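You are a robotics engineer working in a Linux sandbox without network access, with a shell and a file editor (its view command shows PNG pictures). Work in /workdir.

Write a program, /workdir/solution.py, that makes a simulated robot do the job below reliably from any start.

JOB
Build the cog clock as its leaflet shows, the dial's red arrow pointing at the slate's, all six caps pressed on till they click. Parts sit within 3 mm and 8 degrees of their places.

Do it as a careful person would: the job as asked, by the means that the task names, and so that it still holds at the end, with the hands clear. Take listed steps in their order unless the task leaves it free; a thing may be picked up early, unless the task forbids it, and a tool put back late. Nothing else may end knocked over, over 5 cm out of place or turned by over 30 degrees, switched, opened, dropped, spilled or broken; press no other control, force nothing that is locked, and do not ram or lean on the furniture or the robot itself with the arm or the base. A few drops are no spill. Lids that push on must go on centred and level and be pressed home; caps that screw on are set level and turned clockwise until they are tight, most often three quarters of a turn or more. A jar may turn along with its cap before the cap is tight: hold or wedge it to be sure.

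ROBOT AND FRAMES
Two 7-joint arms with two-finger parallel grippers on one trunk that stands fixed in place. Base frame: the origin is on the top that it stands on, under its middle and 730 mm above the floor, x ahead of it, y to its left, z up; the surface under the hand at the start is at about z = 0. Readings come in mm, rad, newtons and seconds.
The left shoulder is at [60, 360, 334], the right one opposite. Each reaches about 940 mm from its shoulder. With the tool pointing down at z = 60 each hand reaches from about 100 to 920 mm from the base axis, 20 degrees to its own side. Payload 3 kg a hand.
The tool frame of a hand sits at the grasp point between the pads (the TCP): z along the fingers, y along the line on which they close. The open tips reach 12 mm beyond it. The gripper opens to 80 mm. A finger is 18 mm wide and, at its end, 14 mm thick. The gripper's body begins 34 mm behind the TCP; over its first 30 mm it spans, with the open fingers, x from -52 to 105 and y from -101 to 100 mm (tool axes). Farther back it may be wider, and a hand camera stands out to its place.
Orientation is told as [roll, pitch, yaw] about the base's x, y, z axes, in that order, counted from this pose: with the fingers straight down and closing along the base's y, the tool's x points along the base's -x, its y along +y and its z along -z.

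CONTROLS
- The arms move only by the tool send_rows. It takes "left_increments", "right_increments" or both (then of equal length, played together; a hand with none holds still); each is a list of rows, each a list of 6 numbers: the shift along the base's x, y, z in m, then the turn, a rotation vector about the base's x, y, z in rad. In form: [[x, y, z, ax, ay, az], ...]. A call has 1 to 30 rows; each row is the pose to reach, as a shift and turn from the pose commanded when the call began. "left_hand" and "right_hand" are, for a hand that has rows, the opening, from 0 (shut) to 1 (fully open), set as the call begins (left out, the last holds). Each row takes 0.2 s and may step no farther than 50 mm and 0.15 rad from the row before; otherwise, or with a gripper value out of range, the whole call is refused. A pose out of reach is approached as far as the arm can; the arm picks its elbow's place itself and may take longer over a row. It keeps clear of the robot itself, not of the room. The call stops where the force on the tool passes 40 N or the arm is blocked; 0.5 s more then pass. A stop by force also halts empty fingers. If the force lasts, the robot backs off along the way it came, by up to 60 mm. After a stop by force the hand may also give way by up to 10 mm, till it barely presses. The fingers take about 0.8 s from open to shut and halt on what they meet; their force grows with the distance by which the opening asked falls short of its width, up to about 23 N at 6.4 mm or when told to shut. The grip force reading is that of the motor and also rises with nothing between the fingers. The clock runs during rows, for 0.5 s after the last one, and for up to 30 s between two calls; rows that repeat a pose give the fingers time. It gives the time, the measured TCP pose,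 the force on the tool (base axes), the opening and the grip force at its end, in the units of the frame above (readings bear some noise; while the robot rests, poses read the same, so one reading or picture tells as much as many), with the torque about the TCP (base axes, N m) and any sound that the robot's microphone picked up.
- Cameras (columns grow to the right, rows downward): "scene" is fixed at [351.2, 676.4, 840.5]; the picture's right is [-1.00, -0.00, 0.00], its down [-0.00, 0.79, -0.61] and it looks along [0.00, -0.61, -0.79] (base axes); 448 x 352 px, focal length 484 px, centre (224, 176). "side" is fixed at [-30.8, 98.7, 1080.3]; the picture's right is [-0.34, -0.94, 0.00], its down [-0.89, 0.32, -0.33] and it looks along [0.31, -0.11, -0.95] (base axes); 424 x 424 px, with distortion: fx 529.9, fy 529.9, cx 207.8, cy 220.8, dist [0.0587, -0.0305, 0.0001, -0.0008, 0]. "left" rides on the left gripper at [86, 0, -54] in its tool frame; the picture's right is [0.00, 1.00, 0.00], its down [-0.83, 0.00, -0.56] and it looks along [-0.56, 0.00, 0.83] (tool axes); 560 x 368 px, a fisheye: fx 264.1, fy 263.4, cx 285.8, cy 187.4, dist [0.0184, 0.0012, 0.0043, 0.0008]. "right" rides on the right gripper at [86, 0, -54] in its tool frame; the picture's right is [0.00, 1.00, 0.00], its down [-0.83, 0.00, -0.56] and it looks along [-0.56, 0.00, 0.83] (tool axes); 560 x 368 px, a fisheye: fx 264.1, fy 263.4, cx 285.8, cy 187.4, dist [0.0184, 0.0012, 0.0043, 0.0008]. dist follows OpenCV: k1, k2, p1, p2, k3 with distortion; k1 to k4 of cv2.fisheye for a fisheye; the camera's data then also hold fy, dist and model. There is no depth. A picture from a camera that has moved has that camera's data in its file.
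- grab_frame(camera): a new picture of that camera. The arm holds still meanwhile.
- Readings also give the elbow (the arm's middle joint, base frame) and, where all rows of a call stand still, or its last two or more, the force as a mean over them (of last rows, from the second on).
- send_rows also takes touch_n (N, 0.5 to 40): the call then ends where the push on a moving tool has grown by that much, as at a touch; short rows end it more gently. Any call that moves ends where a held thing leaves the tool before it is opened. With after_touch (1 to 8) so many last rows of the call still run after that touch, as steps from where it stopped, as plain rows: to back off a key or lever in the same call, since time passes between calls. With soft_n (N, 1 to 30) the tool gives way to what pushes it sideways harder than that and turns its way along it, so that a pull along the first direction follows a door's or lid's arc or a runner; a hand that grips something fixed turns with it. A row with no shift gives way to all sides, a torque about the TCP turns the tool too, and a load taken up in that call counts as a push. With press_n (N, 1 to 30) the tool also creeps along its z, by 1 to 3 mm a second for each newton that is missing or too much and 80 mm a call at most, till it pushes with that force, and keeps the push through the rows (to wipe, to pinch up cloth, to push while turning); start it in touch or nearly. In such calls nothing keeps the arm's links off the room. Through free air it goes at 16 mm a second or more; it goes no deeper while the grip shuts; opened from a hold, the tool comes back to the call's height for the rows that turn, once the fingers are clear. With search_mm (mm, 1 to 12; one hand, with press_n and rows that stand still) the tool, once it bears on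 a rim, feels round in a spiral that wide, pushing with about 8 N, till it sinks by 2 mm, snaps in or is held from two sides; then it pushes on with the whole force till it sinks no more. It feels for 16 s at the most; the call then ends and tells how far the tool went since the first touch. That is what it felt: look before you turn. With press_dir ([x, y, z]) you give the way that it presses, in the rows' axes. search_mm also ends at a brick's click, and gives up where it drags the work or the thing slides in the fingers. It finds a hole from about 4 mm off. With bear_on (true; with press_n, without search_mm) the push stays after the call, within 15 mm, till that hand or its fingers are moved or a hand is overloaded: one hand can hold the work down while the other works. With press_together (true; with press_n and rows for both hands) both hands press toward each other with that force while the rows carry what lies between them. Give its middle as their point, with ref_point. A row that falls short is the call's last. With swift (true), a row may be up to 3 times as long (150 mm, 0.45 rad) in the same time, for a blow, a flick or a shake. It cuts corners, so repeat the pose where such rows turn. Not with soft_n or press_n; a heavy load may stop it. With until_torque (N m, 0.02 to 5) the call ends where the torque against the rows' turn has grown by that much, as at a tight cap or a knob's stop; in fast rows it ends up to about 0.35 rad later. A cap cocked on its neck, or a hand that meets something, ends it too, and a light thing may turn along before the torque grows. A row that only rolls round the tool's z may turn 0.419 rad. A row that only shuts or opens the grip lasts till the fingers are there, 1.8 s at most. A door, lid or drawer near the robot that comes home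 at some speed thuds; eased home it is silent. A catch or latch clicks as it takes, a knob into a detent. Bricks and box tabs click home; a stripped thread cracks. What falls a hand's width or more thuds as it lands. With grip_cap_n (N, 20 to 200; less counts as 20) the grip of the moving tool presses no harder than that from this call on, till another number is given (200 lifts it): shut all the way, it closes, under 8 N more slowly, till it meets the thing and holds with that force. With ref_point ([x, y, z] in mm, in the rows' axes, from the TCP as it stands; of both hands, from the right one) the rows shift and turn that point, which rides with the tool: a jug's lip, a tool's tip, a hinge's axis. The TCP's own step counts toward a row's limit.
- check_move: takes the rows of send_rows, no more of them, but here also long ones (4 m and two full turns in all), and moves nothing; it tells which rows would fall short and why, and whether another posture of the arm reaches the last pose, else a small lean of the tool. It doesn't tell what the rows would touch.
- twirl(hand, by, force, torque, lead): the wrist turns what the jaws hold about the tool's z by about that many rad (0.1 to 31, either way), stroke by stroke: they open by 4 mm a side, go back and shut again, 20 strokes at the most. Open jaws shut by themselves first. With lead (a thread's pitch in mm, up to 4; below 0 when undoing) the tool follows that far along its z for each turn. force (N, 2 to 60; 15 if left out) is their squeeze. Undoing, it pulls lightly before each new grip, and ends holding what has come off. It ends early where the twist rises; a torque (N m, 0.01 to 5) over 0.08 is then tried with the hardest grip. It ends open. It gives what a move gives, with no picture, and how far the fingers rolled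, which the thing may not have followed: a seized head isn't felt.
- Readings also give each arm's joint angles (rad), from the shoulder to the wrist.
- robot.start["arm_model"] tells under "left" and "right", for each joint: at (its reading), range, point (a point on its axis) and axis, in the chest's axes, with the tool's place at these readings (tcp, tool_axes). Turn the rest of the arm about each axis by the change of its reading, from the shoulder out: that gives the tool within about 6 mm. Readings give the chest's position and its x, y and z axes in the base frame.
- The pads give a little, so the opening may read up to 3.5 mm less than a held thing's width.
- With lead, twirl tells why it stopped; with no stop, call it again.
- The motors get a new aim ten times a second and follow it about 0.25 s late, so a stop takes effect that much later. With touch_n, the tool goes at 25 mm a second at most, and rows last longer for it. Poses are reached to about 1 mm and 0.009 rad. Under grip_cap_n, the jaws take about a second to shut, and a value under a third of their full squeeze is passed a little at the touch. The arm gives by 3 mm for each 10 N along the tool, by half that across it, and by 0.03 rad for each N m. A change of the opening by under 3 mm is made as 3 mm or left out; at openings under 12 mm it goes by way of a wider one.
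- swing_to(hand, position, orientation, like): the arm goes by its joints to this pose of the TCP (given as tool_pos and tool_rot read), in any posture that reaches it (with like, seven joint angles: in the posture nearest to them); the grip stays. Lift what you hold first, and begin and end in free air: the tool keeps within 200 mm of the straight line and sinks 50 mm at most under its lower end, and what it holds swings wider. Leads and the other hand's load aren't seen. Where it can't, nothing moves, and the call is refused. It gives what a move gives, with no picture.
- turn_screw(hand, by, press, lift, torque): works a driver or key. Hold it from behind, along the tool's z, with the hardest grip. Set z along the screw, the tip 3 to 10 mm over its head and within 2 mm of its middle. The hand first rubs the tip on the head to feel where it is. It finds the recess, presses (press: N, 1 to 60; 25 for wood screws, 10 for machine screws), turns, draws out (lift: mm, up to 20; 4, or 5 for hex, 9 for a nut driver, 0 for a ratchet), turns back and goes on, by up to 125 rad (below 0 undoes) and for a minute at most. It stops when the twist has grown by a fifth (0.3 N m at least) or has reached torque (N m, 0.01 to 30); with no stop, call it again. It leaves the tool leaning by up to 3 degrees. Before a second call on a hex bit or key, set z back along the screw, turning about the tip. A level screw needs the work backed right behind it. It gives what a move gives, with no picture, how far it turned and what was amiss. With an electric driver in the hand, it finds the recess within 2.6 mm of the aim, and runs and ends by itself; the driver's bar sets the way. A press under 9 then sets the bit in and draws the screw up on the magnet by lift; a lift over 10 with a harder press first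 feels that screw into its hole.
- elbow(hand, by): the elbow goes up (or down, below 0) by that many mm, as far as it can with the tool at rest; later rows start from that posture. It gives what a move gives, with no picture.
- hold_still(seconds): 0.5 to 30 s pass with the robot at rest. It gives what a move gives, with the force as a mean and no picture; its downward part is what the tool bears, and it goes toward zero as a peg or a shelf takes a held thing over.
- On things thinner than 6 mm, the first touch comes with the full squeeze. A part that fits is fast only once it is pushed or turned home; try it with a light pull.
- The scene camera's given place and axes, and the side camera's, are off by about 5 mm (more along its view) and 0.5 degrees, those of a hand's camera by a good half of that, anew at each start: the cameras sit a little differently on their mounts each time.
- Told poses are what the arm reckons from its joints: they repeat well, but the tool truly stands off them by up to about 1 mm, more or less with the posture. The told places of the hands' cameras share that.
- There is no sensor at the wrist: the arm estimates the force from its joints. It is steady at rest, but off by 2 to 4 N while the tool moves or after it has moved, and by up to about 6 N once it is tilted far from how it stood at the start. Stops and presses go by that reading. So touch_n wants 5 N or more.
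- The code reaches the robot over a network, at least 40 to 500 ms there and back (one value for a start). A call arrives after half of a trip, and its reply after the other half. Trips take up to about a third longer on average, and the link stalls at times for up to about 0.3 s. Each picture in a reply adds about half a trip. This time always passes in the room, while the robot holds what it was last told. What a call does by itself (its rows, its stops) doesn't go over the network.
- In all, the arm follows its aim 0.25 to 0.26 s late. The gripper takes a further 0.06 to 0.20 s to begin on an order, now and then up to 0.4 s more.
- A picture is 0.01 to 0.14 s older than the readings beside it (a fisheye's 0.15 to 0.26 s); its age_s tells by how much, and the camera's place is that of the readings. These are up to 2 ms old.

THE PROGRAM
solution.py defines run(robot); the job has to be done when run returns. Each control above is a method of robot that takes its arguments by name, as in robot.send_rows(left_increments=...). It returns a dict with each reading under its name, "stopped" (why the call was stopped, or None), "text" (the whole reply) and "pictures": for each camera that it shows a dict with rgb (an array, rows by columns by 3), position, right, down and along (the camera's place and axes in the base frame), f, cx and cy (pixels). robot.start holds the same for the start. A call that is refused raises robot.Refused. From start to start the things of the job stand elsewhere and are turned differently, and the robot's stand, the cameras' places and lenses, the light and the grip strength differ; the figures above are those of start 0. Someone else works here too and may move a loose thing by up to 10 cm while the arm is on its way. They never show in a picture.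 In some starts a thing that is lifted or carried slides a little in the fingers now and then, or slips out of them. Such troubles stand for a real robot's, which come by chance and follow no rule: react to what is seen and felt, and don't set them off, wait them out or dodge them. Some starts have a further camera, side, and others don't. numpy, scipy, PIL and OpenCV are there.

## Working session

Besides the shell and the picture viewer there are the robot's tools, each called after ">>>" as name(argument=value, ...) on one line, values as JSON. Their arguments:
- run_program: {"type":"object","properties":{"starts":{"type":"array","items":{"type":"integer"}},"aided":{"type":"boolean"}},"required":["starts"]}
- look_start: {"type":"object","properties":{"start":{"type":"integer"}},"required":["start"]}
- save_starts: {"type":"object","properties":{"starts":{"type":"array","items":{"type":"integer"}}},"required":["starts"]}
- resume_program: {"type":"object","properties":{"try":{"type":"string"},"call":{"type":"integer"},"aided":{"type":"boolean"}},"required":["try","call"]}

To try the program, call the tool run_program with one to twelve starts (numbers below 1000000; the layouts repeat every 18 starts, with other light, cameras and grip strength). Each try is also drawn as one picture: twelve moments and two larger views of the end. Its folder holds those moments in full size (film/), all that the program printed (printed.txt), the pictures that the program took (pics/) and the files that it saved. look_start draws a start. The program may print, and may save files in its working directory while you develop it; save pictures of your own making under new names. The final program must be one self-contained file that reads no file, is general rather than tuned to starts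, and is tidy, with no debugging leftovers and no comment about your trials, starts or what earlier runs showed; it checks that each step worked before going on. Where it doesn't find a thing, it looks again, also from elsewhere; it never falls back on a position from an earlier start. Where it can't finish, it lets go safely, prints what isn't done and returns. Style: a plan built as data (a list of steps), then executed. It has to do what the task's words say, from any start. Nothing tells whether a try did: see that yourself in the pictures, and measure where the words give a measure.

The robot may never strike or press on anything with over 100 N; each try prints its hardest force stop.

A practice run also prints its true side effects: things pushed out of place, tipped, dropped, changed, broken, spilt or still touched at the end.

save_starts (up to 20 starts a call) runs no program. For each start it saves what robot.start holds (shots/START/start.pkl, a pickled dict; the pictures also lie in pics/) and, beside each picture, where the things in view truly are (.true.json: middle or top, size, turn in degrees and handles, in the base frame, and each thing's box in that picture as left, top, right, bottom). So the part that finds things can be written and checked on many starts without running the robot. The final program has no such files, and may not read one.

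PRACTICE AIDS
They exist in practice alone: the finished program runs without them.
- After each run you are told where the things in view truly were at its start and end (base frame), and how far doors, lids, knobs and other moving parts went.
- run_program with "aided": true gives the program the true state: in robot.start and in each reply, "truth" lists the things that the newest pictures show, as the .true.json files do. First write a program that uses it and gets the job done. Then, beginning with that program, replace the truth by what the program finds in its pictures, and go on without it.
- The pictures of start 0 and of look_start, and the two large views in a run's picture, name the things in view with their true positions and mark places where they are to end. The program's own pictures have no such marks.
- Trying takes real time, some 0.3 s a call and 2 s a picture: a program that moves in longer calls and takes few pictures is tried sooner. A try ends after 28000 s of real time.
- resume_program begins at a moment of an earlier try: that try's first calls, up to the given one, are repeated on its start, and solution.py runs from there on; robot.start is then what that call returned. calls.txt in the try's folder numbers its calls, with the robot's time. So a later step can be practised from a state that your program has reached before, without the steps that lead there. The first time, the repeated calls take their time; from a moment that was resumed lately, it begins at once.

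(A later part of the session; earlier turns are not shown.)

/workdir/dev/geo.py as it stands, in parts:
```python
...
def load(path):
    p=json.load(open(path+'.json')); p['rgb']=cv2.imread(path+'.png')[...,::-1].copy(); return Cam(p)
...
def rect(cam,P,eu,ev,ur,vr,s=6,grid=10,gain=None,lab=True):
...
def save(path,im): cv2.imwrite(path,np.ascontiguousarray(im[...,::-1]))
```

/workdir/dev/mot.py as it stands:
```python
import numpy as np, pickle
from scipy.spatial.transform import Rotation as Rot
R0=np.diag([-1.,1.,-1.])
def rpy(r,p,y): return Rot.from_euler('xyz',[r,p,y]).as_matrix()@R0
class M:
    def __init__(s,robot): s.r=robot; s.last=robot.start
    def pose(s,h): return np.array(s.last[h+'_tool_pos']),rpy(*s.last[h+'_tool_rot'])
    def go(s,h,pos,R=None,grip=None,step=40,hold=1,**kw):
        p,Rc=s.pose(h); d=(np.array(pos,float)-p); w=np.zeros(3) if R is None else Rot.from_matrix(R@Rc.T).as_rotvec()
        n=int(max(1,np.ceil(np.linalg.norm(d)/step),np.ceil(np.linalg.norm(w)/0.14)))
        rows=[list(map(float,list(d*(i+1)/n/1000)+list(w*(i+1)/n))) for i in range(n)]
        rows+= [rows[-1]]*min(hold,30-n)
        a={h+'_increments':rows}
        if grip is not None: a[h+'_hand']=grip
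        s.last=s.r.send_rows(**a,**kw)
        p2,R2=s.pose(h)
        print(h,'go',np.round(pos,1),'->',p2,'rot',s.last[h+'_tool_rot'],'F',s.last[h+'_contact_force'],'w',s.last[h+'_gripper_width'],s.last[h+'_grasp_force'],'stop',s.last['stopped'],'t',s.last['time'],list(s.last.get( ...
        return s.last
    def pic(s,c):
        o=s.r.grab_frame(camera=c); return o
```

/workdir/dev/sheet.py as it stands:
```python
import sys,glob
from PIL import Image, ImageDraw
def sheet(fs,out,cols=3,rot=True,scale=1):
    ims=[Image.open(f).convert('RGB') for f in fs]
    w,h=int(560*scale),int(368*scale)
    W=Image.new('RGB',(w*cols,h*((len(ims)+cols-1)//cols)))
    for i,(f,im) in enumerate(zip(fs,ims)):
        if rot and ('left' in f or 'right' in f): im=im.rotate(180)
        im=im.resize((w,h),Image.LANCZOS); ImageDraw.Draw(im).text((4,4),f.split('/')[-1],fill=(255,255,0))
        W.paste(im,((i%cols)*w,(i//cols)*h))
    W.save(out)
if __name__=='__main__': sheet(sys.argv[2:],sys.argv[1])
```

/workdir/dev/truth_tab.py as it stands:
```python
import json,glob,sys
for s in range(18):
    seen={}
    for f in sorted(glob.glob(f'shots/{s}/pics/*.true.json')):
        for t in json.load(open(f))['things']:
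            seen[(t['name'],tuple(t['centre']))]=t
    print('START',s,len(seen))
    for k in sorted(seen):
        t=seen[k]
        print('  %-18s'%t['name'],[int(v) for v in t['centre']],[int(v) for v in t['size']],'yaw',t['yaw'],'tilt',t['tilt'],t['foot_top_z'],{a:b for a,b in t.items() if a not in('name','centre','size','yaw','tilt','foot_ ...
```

View /workdir/view/a.png

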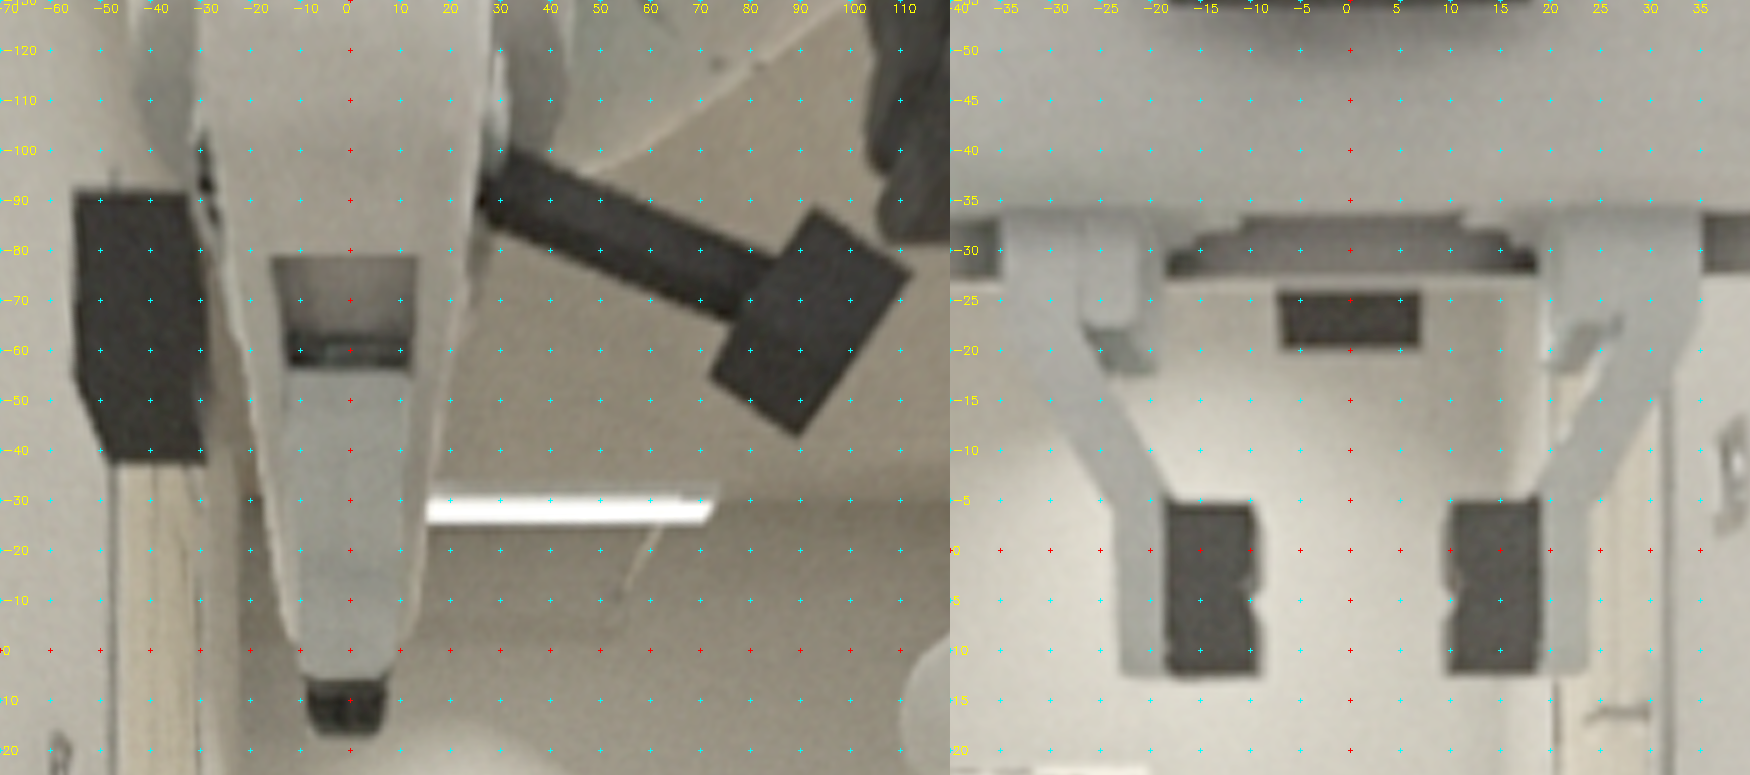

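View /workdir/view/b.png

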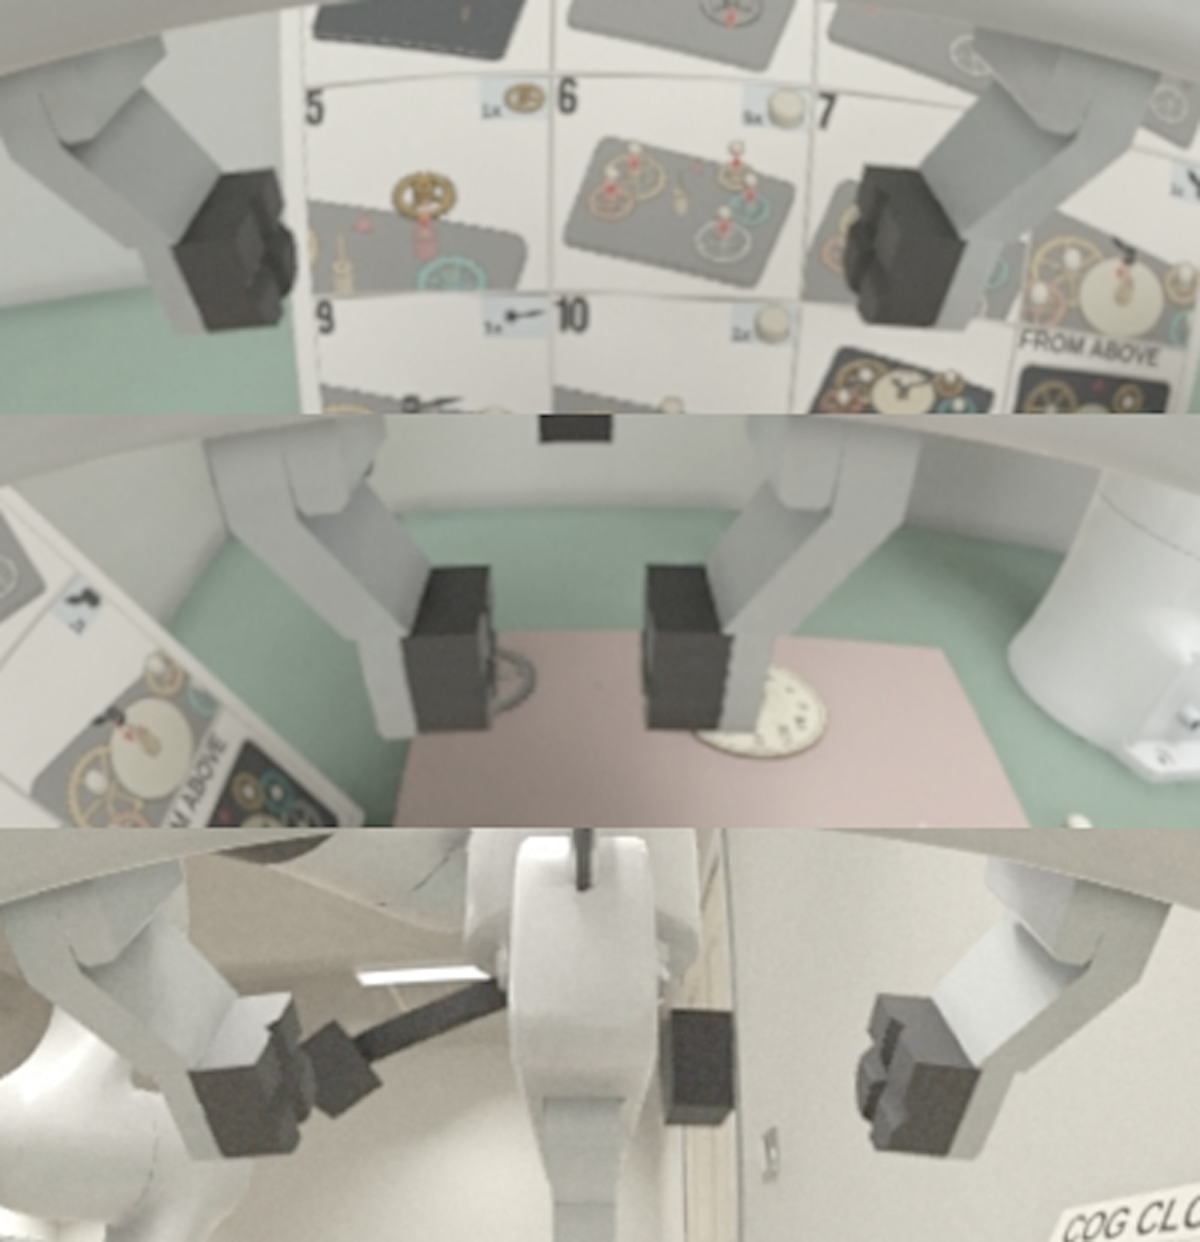

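```bash
cd /workdir; python3 dev/truth_tab.py | grep -A16 "START 9"; (cat dev/mot.py; cat <<'E'
def run(robot):
    m=M(robot)
    T={}
    for t in robot.start['truth']: T.setdefault(t['name'],[]).append(np.array(t['centre']))
    def view(h,P,yaw,pitch,up=32,back=0):
        R=rpy(0,pitch,yaw); 
        m.go(h,np.array(P)+[0,0,up]-R[:,2]*12+rpy(0,0,yaw)[:,0]*back,R); m.pic(h)
    c=T['slate plaque'][0]
    m.go('left',[330,200,200])
    for n in ['small brass wheel','copper wheel','big brass wheel']:
        view('left',T[n][0],0,0.4,up=70,back=-20); view('left',T[n][0],0,0,up=40)
        m.go('left',T[n][0]+[0,0,110])
    m.go('left',[450,300,250])
    m.go('right',[330,-250,200])
    for n in ['clock dial','teal wheel']:
        view('right',T[n][0],0,0.4,up=70,back=-20); view('right',T[n][0],0,0,up=40)
        m.go('right',T[n][0]+[0,0,110])
    m.go('right',[200,-50,200],rpy(0,0,1.57))
    for n in ['hour hand','minute hand']:
        view('right',T[n][0]+[15,0,0],1.57,0,up=60,back=10)
    m.go('right',[200,0,150],rpy(0,0,1.57))
    for n in ['tall spacer','pearl cap']:
        print(robot.check_move(right_increments=[[0,0.2,-0.1,0,0,0]])['text'])
        view('right',T[n][0],1.57,0,up=50,back=10)
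    m.go('right',[200,0,180],rpy(0,0,1.57))
    for yaw in [1.57,0.8,0,-0.8]:
        view('right',c,yaw,0,up=65,back=-15)
    for yaw in [-0.8,0,0.8,1.57]:
        view('right',c,yaw,0.45,up=100,back=-50)
E
) > solution.py
```

```text
START 9 16
  big brass wheel    [330, 300, 18] [75, 75, 12] yaw -123.0 tilt 0 [12.0, 24.0] 
  big steel wheel    [457, -331, 18] [69, 69, 12] yaw -93.0 tilt 0 [12.0, 24.0] 
  clock dial         [259, -278, 18] [88, 88, 12] yaw 155.0 tilt 0 [12.0, 24.0] 
  copper wheel       [402, 171, 18] [55, 55, 12] yaw -103.0 tilt 0 [12.0, 24.0] 
  hour hand          [112, 46, 5] [15, 37, 9] yaw -128.0 tilt 180 [0.0, 9.0] 
  middle spacer      [131, 248, 10] [16, 16, 20] yaw -68.0 tilt 0 [0.0, 20.0] 
  minute hand        [173, -52, 17] [15, 48, 9] yaw -167.0 tilt 0 [12.0, 21.0] 
  pearl cap          [-29, 111, 6] [16, 16, 12] yaw -106.0 tilt 0 [0.0, 12.0] 
  pearl cap          [63, 159, 6] [16, 16, 12] yaw -140.0 tilt 0 [0.0, 12.0] 
  pearl cap          [187, -144, 18] [16, 16, 12] yaw 114.0 tilt 0 [12.0, 24.0] 
  short spacer       [153, 156, 17] [16, 16, 10] yaw -19.0 tilt 0 [12.0, 22.0] 
  short spacer       [158, 200, 17] [16, 16, 10] yaw -77.0 tilt 0 [12.0, 22.0] 
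  slate plaque       [315, 0, 52] [236, 170, 80] yaw -90.0 tilt 0 [12.0, 92.0] 
  small brass wheel  [315, 190, 18] [45, 45, 12] yaw -90.0 tilt 0 [12.0, 24.0] 
  tall spacer        [103, 168, 15] [16, 16, 30] yaw 104.0 tilt 0 [0.0, 30.0] 
  teal wheel         [427, -235, 18] [53, 53, 12] yaw -17.0 tilt 0 [12.0, 24.0] 
```

>>> run_program(starts=[9], aided=true)

```text
start 9: the program ran to its end; ended at 72 s after 57 calls; force stops 0; side effects: none; picture: runs/006_start9/film.png
truly, at the start (base frame, mm): slate plaque middle [315.0, 0.0, 52.0], turned -90.0 degrees; big brass wheel middle [330.0, 300.0, 18.0], turned -123.0 degrees; copper wheel middle [402.0, 171.0, 18.0], turned -103.0 degrees; short spacer middle [153.0, 156.0, 17.0], turned -19.0 degrees; big steel wheel middle [457.0, -331.0, 18.0], turned -93.0 degrees; teal wheel middle [427.0, -235.0, 18.0], turned -17.0 degrees; short spacer middle [158.0, 200.0, 17.0], turned -77.0 degrees; small brass wheel middle [315.0, 190.0, 18.0], turned -90.0 degrees; middle spacer middle [131.0, 248.0, 10.0], turned -68.0 degrees; tall spacer middle [103.0, 168.0, 15.0], turned 104.0 degrees; clock dial middle [259.0, -278.0, 18.0], turned 155.0 degrees; hour hand middle [112.0, 46.0, 5.0], turned -128.0 degrees; minute hand middle [173.0, -52.0, 17.0], turned -167.0 degrees; pearl cap middle [63.0, 159.0, 6.0], turned -140.0 degrees; pearl cap middle [187.0, -144.0, 18.0], turned 114.0 degrees; pearl cap middle [-29.0, 111.0, 6.0], turned -106.0 degrees
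truly, at the end (base frame, mm): slate plaque middle [315.0, 0.0, 52.0], turned -90.0 degrees; big brass wheel middle [330.0, 300.0, 18.0], turned -123.0 degrees; copper wheel middle [402.0, 171.0, 18.0], turned -103.0 degrees; short spacer middle [153.0, 156.0, 17.0], turned -19.0 degrees; big steel wheel middle [457.0, -331.0, 18.0], turned -93.0 degrees; teal wheel middle [427.0, -235.0, 18.0], turned -17.0 degrees; short spacer middle [158.0, 200.0, 17.0], turned -77.0 degrees; small brass wheel middle [315.0, 190.0, 18.0], turned -90.0 degrees; middle spacer middle [131.0, 248.0, 10.0], turned -68.0 degrees; tall spacer middle [103.0, 168.0, 15.0], turned 104.0 degrees; clock dial middle [259.0, -278.0, 18.0], turned 155.0 degrees; hour hand middle [112.0, 46.0, 5.0], turned -128.0 degrees; minute hand middle [173.0, -52.0, 17.0], turned -167.0 degrees; pearl cap middle [63.0, 159.0, 6.0], turned -140.0 degrees; pearl cap middle [187.0, -144.0, 18.0], turned 114.0 degrees; pearl cap middle [-29.0, 111.0, 6.0], turned -106.0 degrees
05] F [0.2, -0.3, -1.7] w 79.9 0.0 stop None t 31.0 []
right go [ 451.7 -235.    99.1] -> [ 287.9 -273.    90.6] rot [0.0, 0.201, -0.004] F [-1.3, 0.1, 0.2] w 79.9 0.1 stop None t 32.0 []
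right go [ 427. -235.   70.] -> [ 427.7 -234.8   70.4] rot [-0.002, -0.002, 0.002] F [0.7, 0.1, -0.2] w 79.9 0.0 stop None t 34.5 []
right go [ 427. -235.  128.] -> [ 426.2 -235.3  128.1] rot [-0.002, -0.003, 0.002] F [1.1, 1.2, -1.0] w 79.9 0.1 stop None t 36.2 []
right go [200 -50 200] -> [200.  -50.3 200.1] rot [0.006, 0.002, 1.571] F [0.0, 1.3, -1.1] w 79.9 0.1 stop None t 39.5 []
right go [127.  36.  77.] -> [127.3  36.5  77. ] rot [0.0, 0.002, 1.568] F [0.7, 0.0, -0.8] w 79.9 0.1 stop None t 42.7 []
right go [188. -62.  89.] -> [187.9 -62.2  88.9] rot [-0.003, -0.002, 1.569] F [0.3, 1.4, 0.2] w 79.9 0.0 stop None t 44.6 []
right go [200   0 150] -> [200.5   0.5 149.7] rot [-0.003, 0.0, 1.569] F [-0.9, 2.9, 0.9] w 79.9 0.0 stop None t 46.6 []
every row is in reach
right go [103. 158.  77.] -> [102.8 157.8  76.9] rot [0.004, 0.0, 1.571] F [0.2, 1.4, 0.1] w 79.9 0.0 stop None t 48.8 []
right hand would fall short: row 1 (row 1: the arm would meet the other arm; short by 183.0 mm and 0.0 rad; no clear posture reaches the last pose from here)
right go [ 63. 149.  68.] -> [ 62.6 149.   68.7] rot [0.002, -0.002, 1.571] F [0.7, 1.5, 0.6] w 79.9 0.1 stop None t 50.8 []
right go [200   0 180] -> [200.   -0.3 179.3] rot [0.0, -0.002, 1.571] F [-1.0, 0.9, -0.3] w 79.9 0.2 stop None t 53.3 []
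right go [315.  15. 129.] -> [315.2  15.  129.3] rot [0.0, 0.002, 1.573] F [-1.7, -0.5, 0.9] w 79.9 0.0 stop None t 55.1 []
right go [325.5  10.8 129. ] -> [325.3  11.4 129.2] rot [0.0, 0.002, 0.794] F [0.5, 1.2, 1.2] w 79.9 0.0 stop None t 57.7 []
right go [330.   0. 129.] -> [330.4  -0.8 128.8] rot [-0.002, 0.002, 0.002] F [0.4, 1.7, 0.4] w 79.9 0.1 stop None t 60.2 []
right go [325.5 -10.8 129. ] -> [325.9 -10.6 128.9] rot [0.0, -0.002, -0.801] F [-0.5, 0.9, -0.8] w 79.9 0.0 stop None t 62.7 []
right go [353.5 -39.6 162.8] -> [352.6 -39.2 162.9] rot [0.002, 0.447, -0.796] F [0.1, 1.1, 0.0] w 79.9 0.0 stop None t 64.8 []
right go [370.2   0.  162.8] -> [371.   -0.5 162.7] rot [0.0, 0.452, 0.002] F [0.3, 1.6, -0.5] w 79.9 0.0 stop None t 67.3 []
right go [353.5  39.6 162.8] -> [352.9  40.5 162.5] rot [0.0, 0.45, 0.799] F [1.3, 0.9, 0.7] w 79.9 0.1 stop None t 69.8 []
right go [315.   55.2 162.8] -> [348.   41.7 163.6] rot [0.0, 0.45, 0.897] F [1.2, 1.8, 0.4] w 79.9 0.1 stop None t 71.4 []
```

```bash
cd /workdir; head -22 runs/006_start9/printed.txt | cut -c1-170; fs=($(ls runs/006_start9/pics/*.png | grep -v 000_)); python3 dev/sheet.py view/a.png ${fs[@]:0:12};  python3 dev/sheet.py view/b.png ${fs[@]:12:12}
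```

```text
left go [330 200 200] -> [330.1 199.9 199.6] rot [0.0, 0.0, 0.0] F [0.6, 1.1, -0.5] w 79.9 0.0 stop None t 2.5 []
left go [339.7 190.   99.1] -> [339.8 190.2  99. ] rot [-0.002, 0.407, 0.002] F [0.1, 1.2, -1.7] w 79.9 0.2 stop None t 4.0 []
left go [315. 190.  70.] -> [314.5 189.9  70.8] rot [0.0, -0.004, 0.0] F [0.8, 1.4, -0.5] w 79.9 0.1 stop None t 5.9 []
left go [315. 190. 128.] -> [315.5 189.7 127.7] rot [0.0, -0.002, 0.0] F [0.9, 0.7, 0.1] w 79.9 0.1 stop None t 7.7 []
left go [426.7 171.   99.1] -> [426.8 170.9  99.5] rot [0.002, 0.395, -0.007] F [1.0, 0.8, 1.1] w 79.9 0.1 stop None t 9.2 []
left go [402. 171.  70.] -> [401.5 171.3  69.5] rot [-0.003, 0.003, 0.002] F [1.1, 0.3, 0.2] w 79.9 0.0 stop None t 11.2 []
left go [402. 171. 128.] -> [402.1 171.  128.4] rot [-0.002, 0.003, 0.002] F [0.3, 1.0, 0.6] w 79.9 0.1 stop None t 12.8 []
left go [354.7 300.   99.1] -> [354.8 300.2  99.5] rot [-0.004, 0.398, -0.002] F [1.9, 1.5, -0.1] w 79.9 0.0 stop None t 14.6 []
left go [330. 300.  70.] -> [330.5 300.1  69.1] rot [-0.004, 0.0, 0.003] F [1.2, 0.4, -0.1] w 79.9 0.0 stop None t 18.8 []
left go [330. 300. 128.] -> [329.  299.  128.7] rot [0.002, -0.002, 0.002] F [2.0, 1.1, -0.4] w 79.9 0.1 stop None t 20.8 []
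left go [450 300 250] -> [450.3 301.2 249.3] rot [0.002, 0.0, 0.002] F [-1.0, 0.4, -0.9] w 79.9 0.0 stop None t 22.7 []
right go [ 330 -250  200] -> [ 330.1 -250.4  199.5] rot [0.0, 0.0, 0.002] F [1.0, 1.2, -0.1] w 79.9 0.0 stop None t 24.7 []
right go [ 283.7 -278.    99.1] -> [ 283.1 -277.9   99.3] rot [0.0, 0.403, 0.004] F [-0.1, 1.4, -1.8] w 79.9 0.1 stop None t 26.2 []
right go [ 259. -278.   70.] -> [ 270.2 -277.4   82.8] rot [0.003, 0.171, -0.005] F [0.5, 0.2, -0.2] w 79.9 0.1 stop None t 29.6 []
right go [ 259. -278.  128.] -> [ 268.9 -277.9   90.4] rot [0.003, 0.173, -0.005] F [0.2, -0.3, -1.7] w 79.9 0.0 stop None t 31.0 []
right go [ 451.7 -235.    99.1] -> [ 287.9 -273.    90.6] rot [0.0, 0.201, -0.004] F [-1.3, 0.1, 0.2] w 79.9 0.1 stop None t 32.0 []
right go [ 427. -235.   70.] -> [ 427.7 -234.8   70.4] rot [-0.002, -0.002, 0.002] F [0.7, 0.1, -0.2] w 79.9 0.0 stop None t 34.5 []
right go [ 427. -235.  128.] -> [ 426.2 -235.3  128.1] rot [-0.002, -0.003, 0.002] F [1.1, 1.2, -1.0] w 79.9 0.1 stop None t 36.2 []
right go [200 -50 200] -> [200.  -50.3 200.1] rot [0.006, 0.002, 1.571] F [0.0, 1.3, -1.1] w 79.9 0.1 stop None t 39.5 []
right go [127.  36.  77.] -> [127.3  36.5  77. ] rot [0.0, 0.002, 1.568] F [0.7, 0.0, -0.8] w 79.9 0.1 stop None t 42.7 []
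right go [188. -62.  89.] -> [187.9 -62.2  88.9] rot [-0.003, -0.002, 1.569] F [0.3, 1.4, 0.2] w 79.9 0.0 stop None t 44.6 []
right go [200   0 150] -> [200.5   0.5 149.7] rot [-0.003, 0.0, 1.569] F [-0.9, 2.9, 0.9] w 79.9 0.0 stop None t 46.6 []
```

View /workdir/view/a.png

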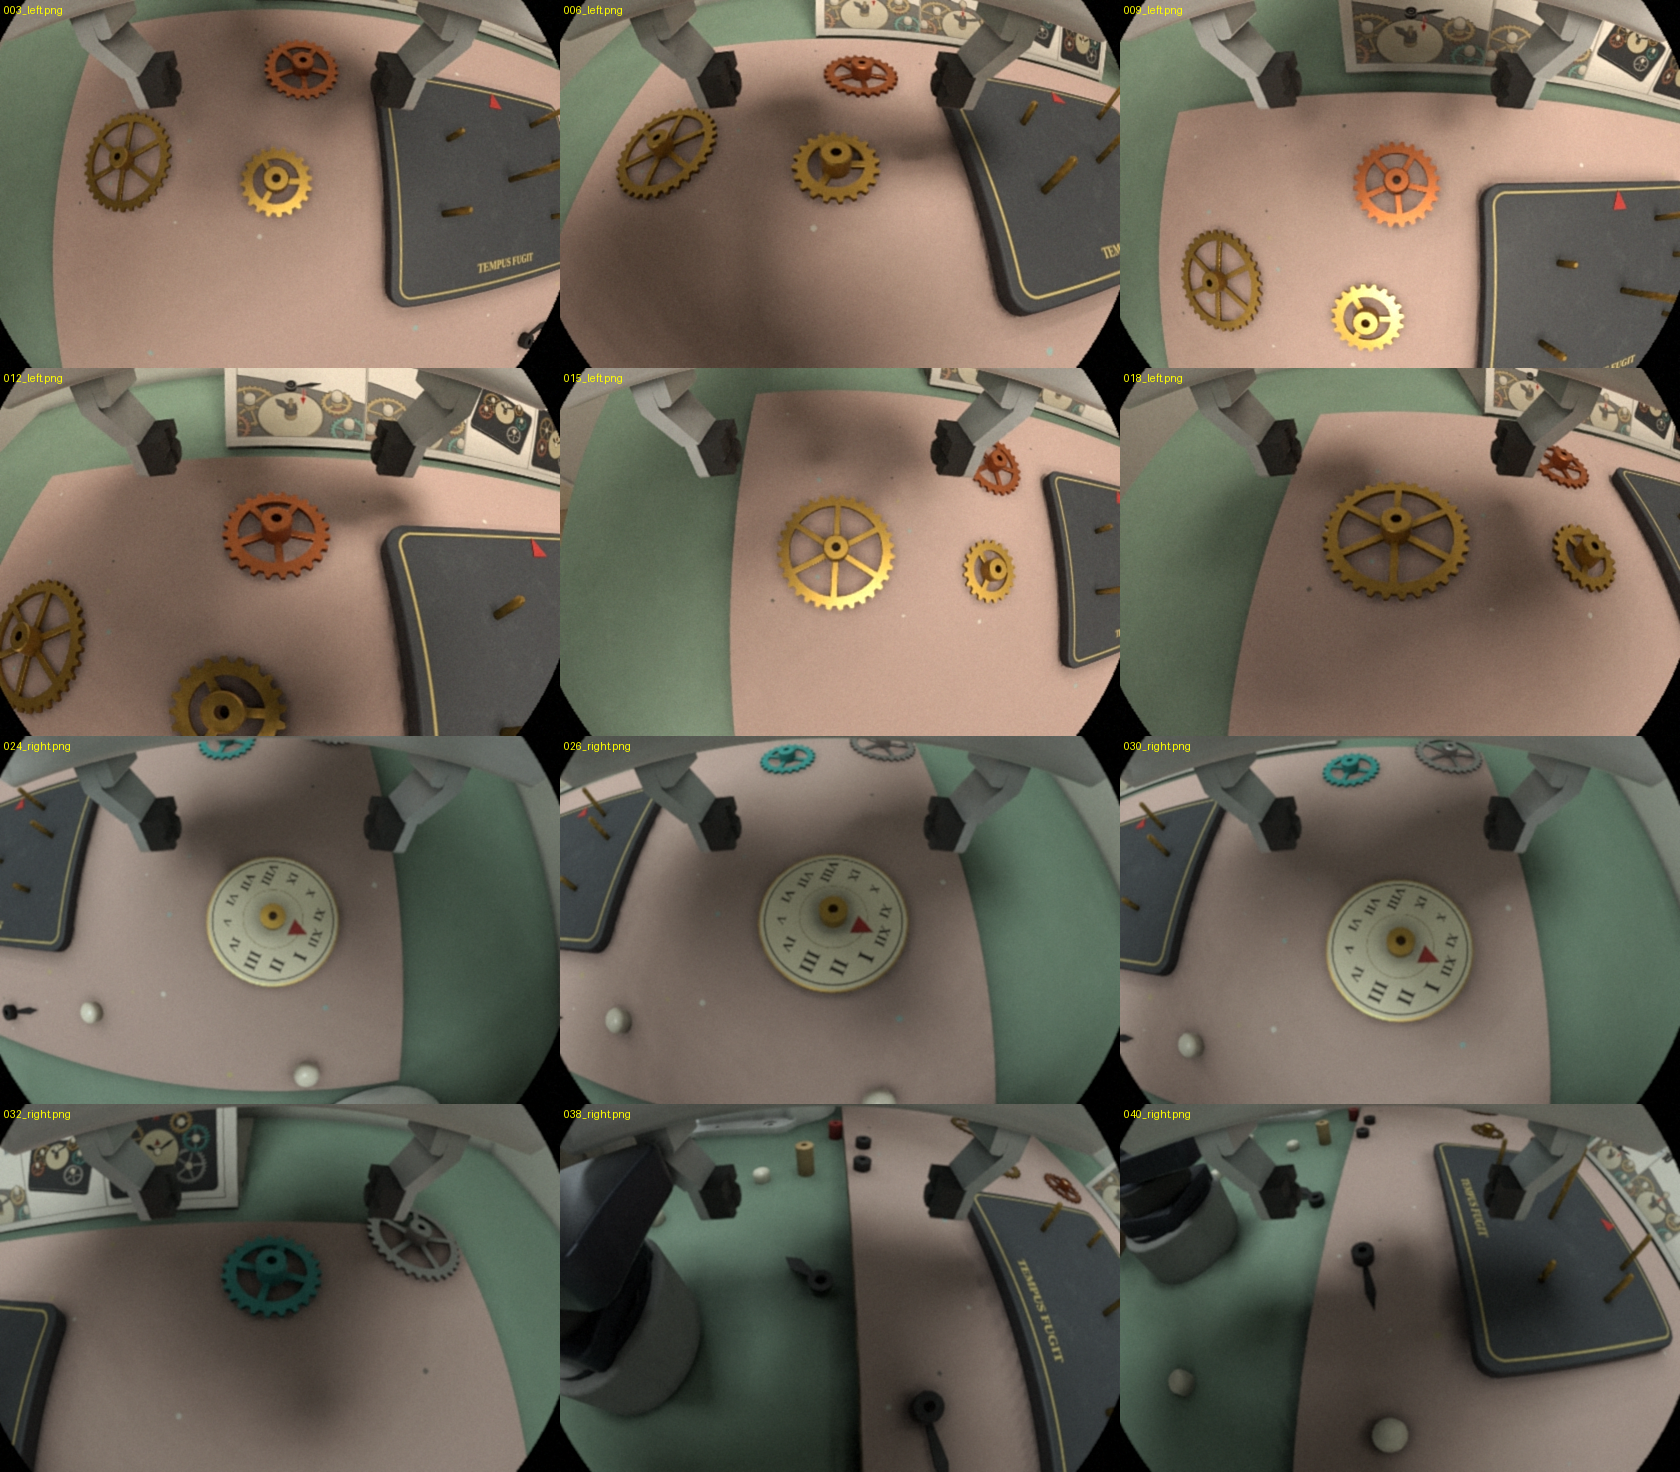

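View /workdir/view/b.png

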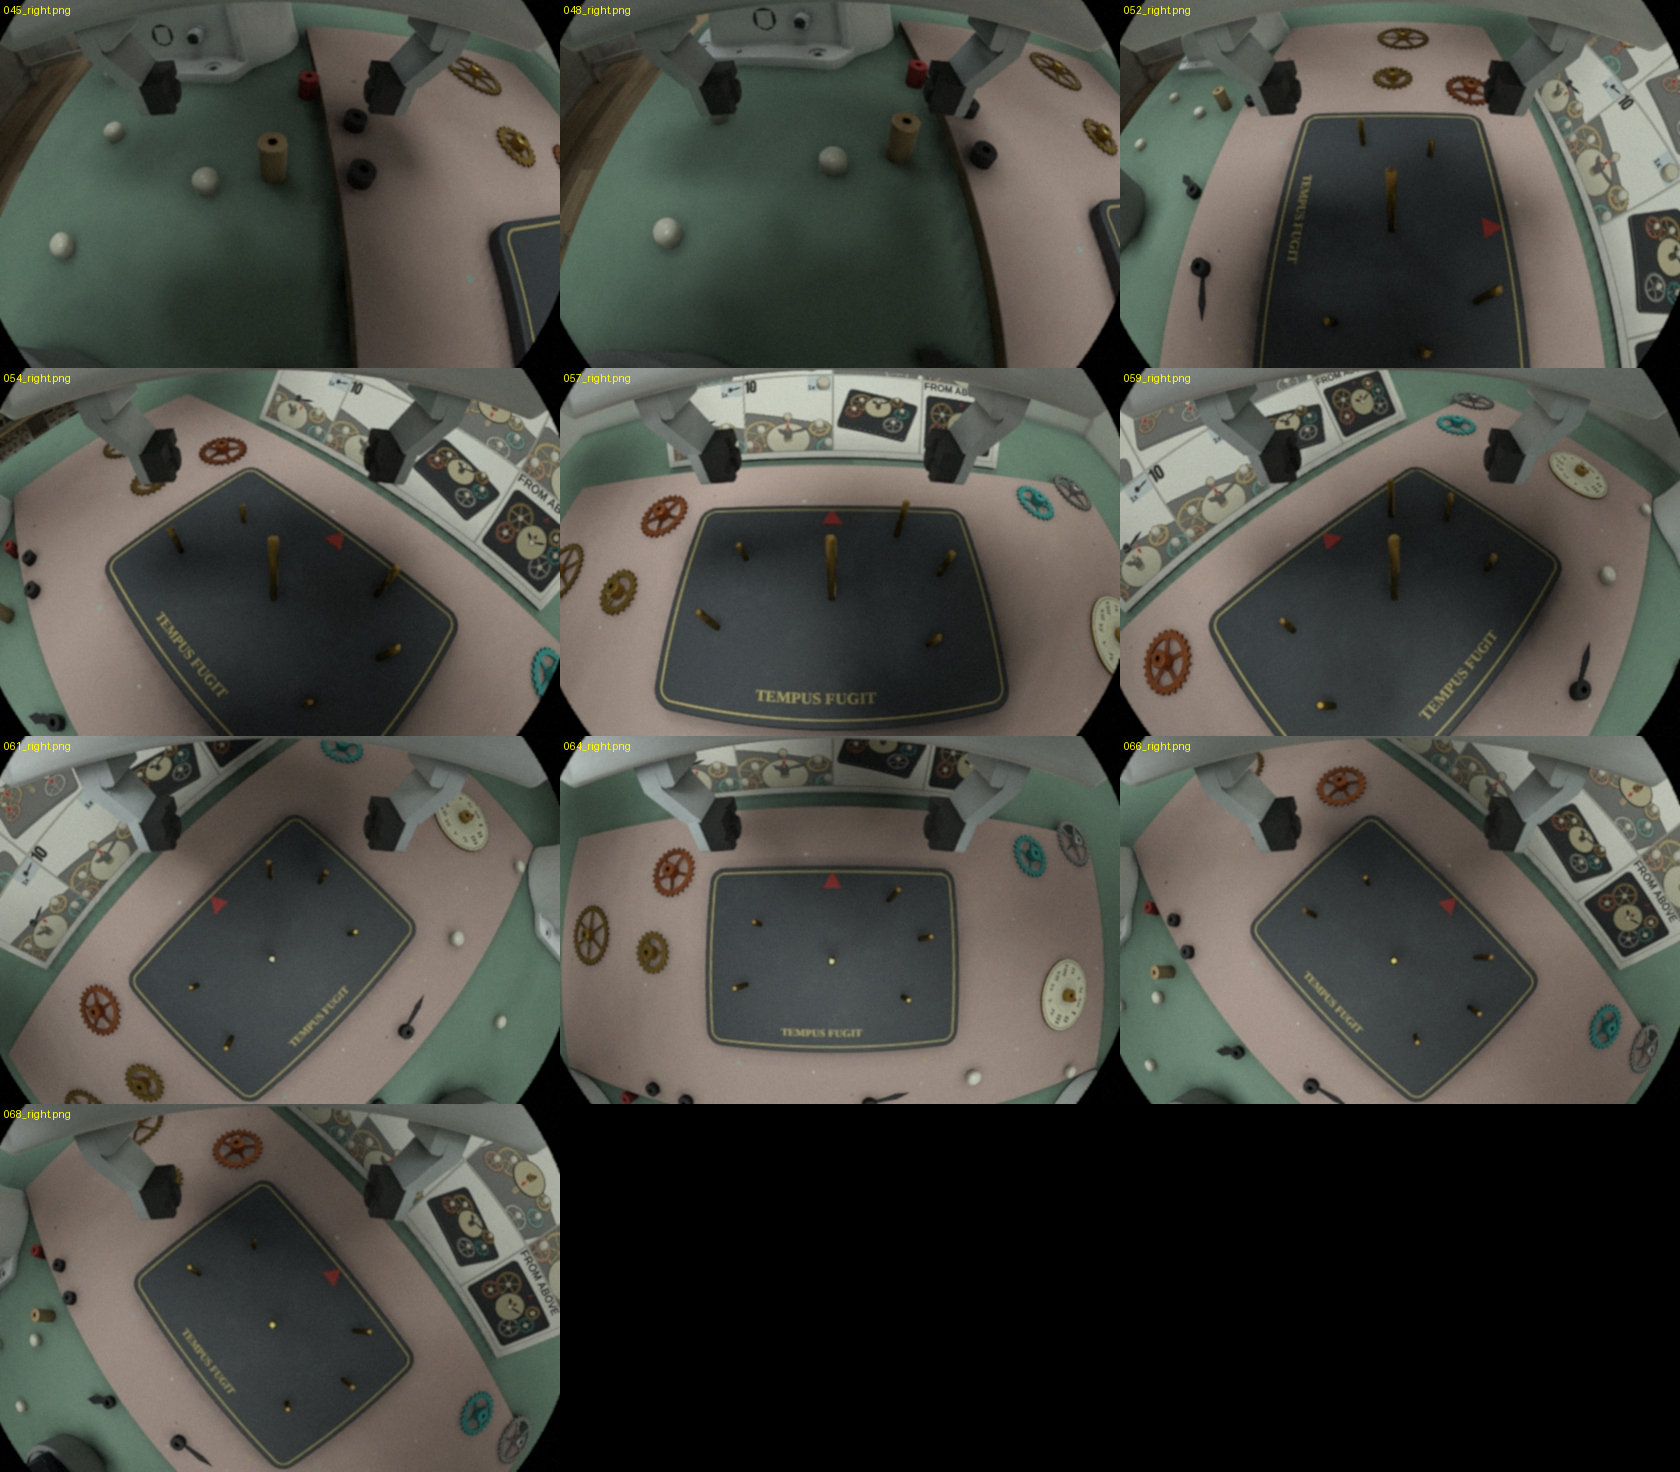

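```bash
cd /workdir; python3 - <<'E'
import sys; sys.path.insert(0,'dev')
from geo import *
d='runs/006_start9/pics/'
a=rect(load(d+'057_right'),[315,0,22],[0,-1,0],[-1,0,0],(-125,125),(-92,92),s=6,gain=0.6)
save('view/a.png',a)
def crop(n,c,r=55,s=5,g=0.6):
    im=load(d+n).rgb[::-1,::-1]; x,y=c
    t=cv2.resize(im[y-r:y+r,x-r:x+r],(550,550),interpolation=cv2.INTER_CUBIC); t=t/np.percentile(t,99)
    return (255*np.clip(t,0,1)**g).astype(np.uint8)
save('view/b.png',np.vstack([np.hstack([crop('038_right',(250,172),35),crop('040_right',(245,170),45),crop('045_right',(272,158),35)]),np.hstack([crop('048_right',(273,162),25),crop('012_left',(102,105+45-40)[::1] if 0 else (276,165),60),crop('057_right',(272,195),40)])]))
E
```

```text
(no output)
```

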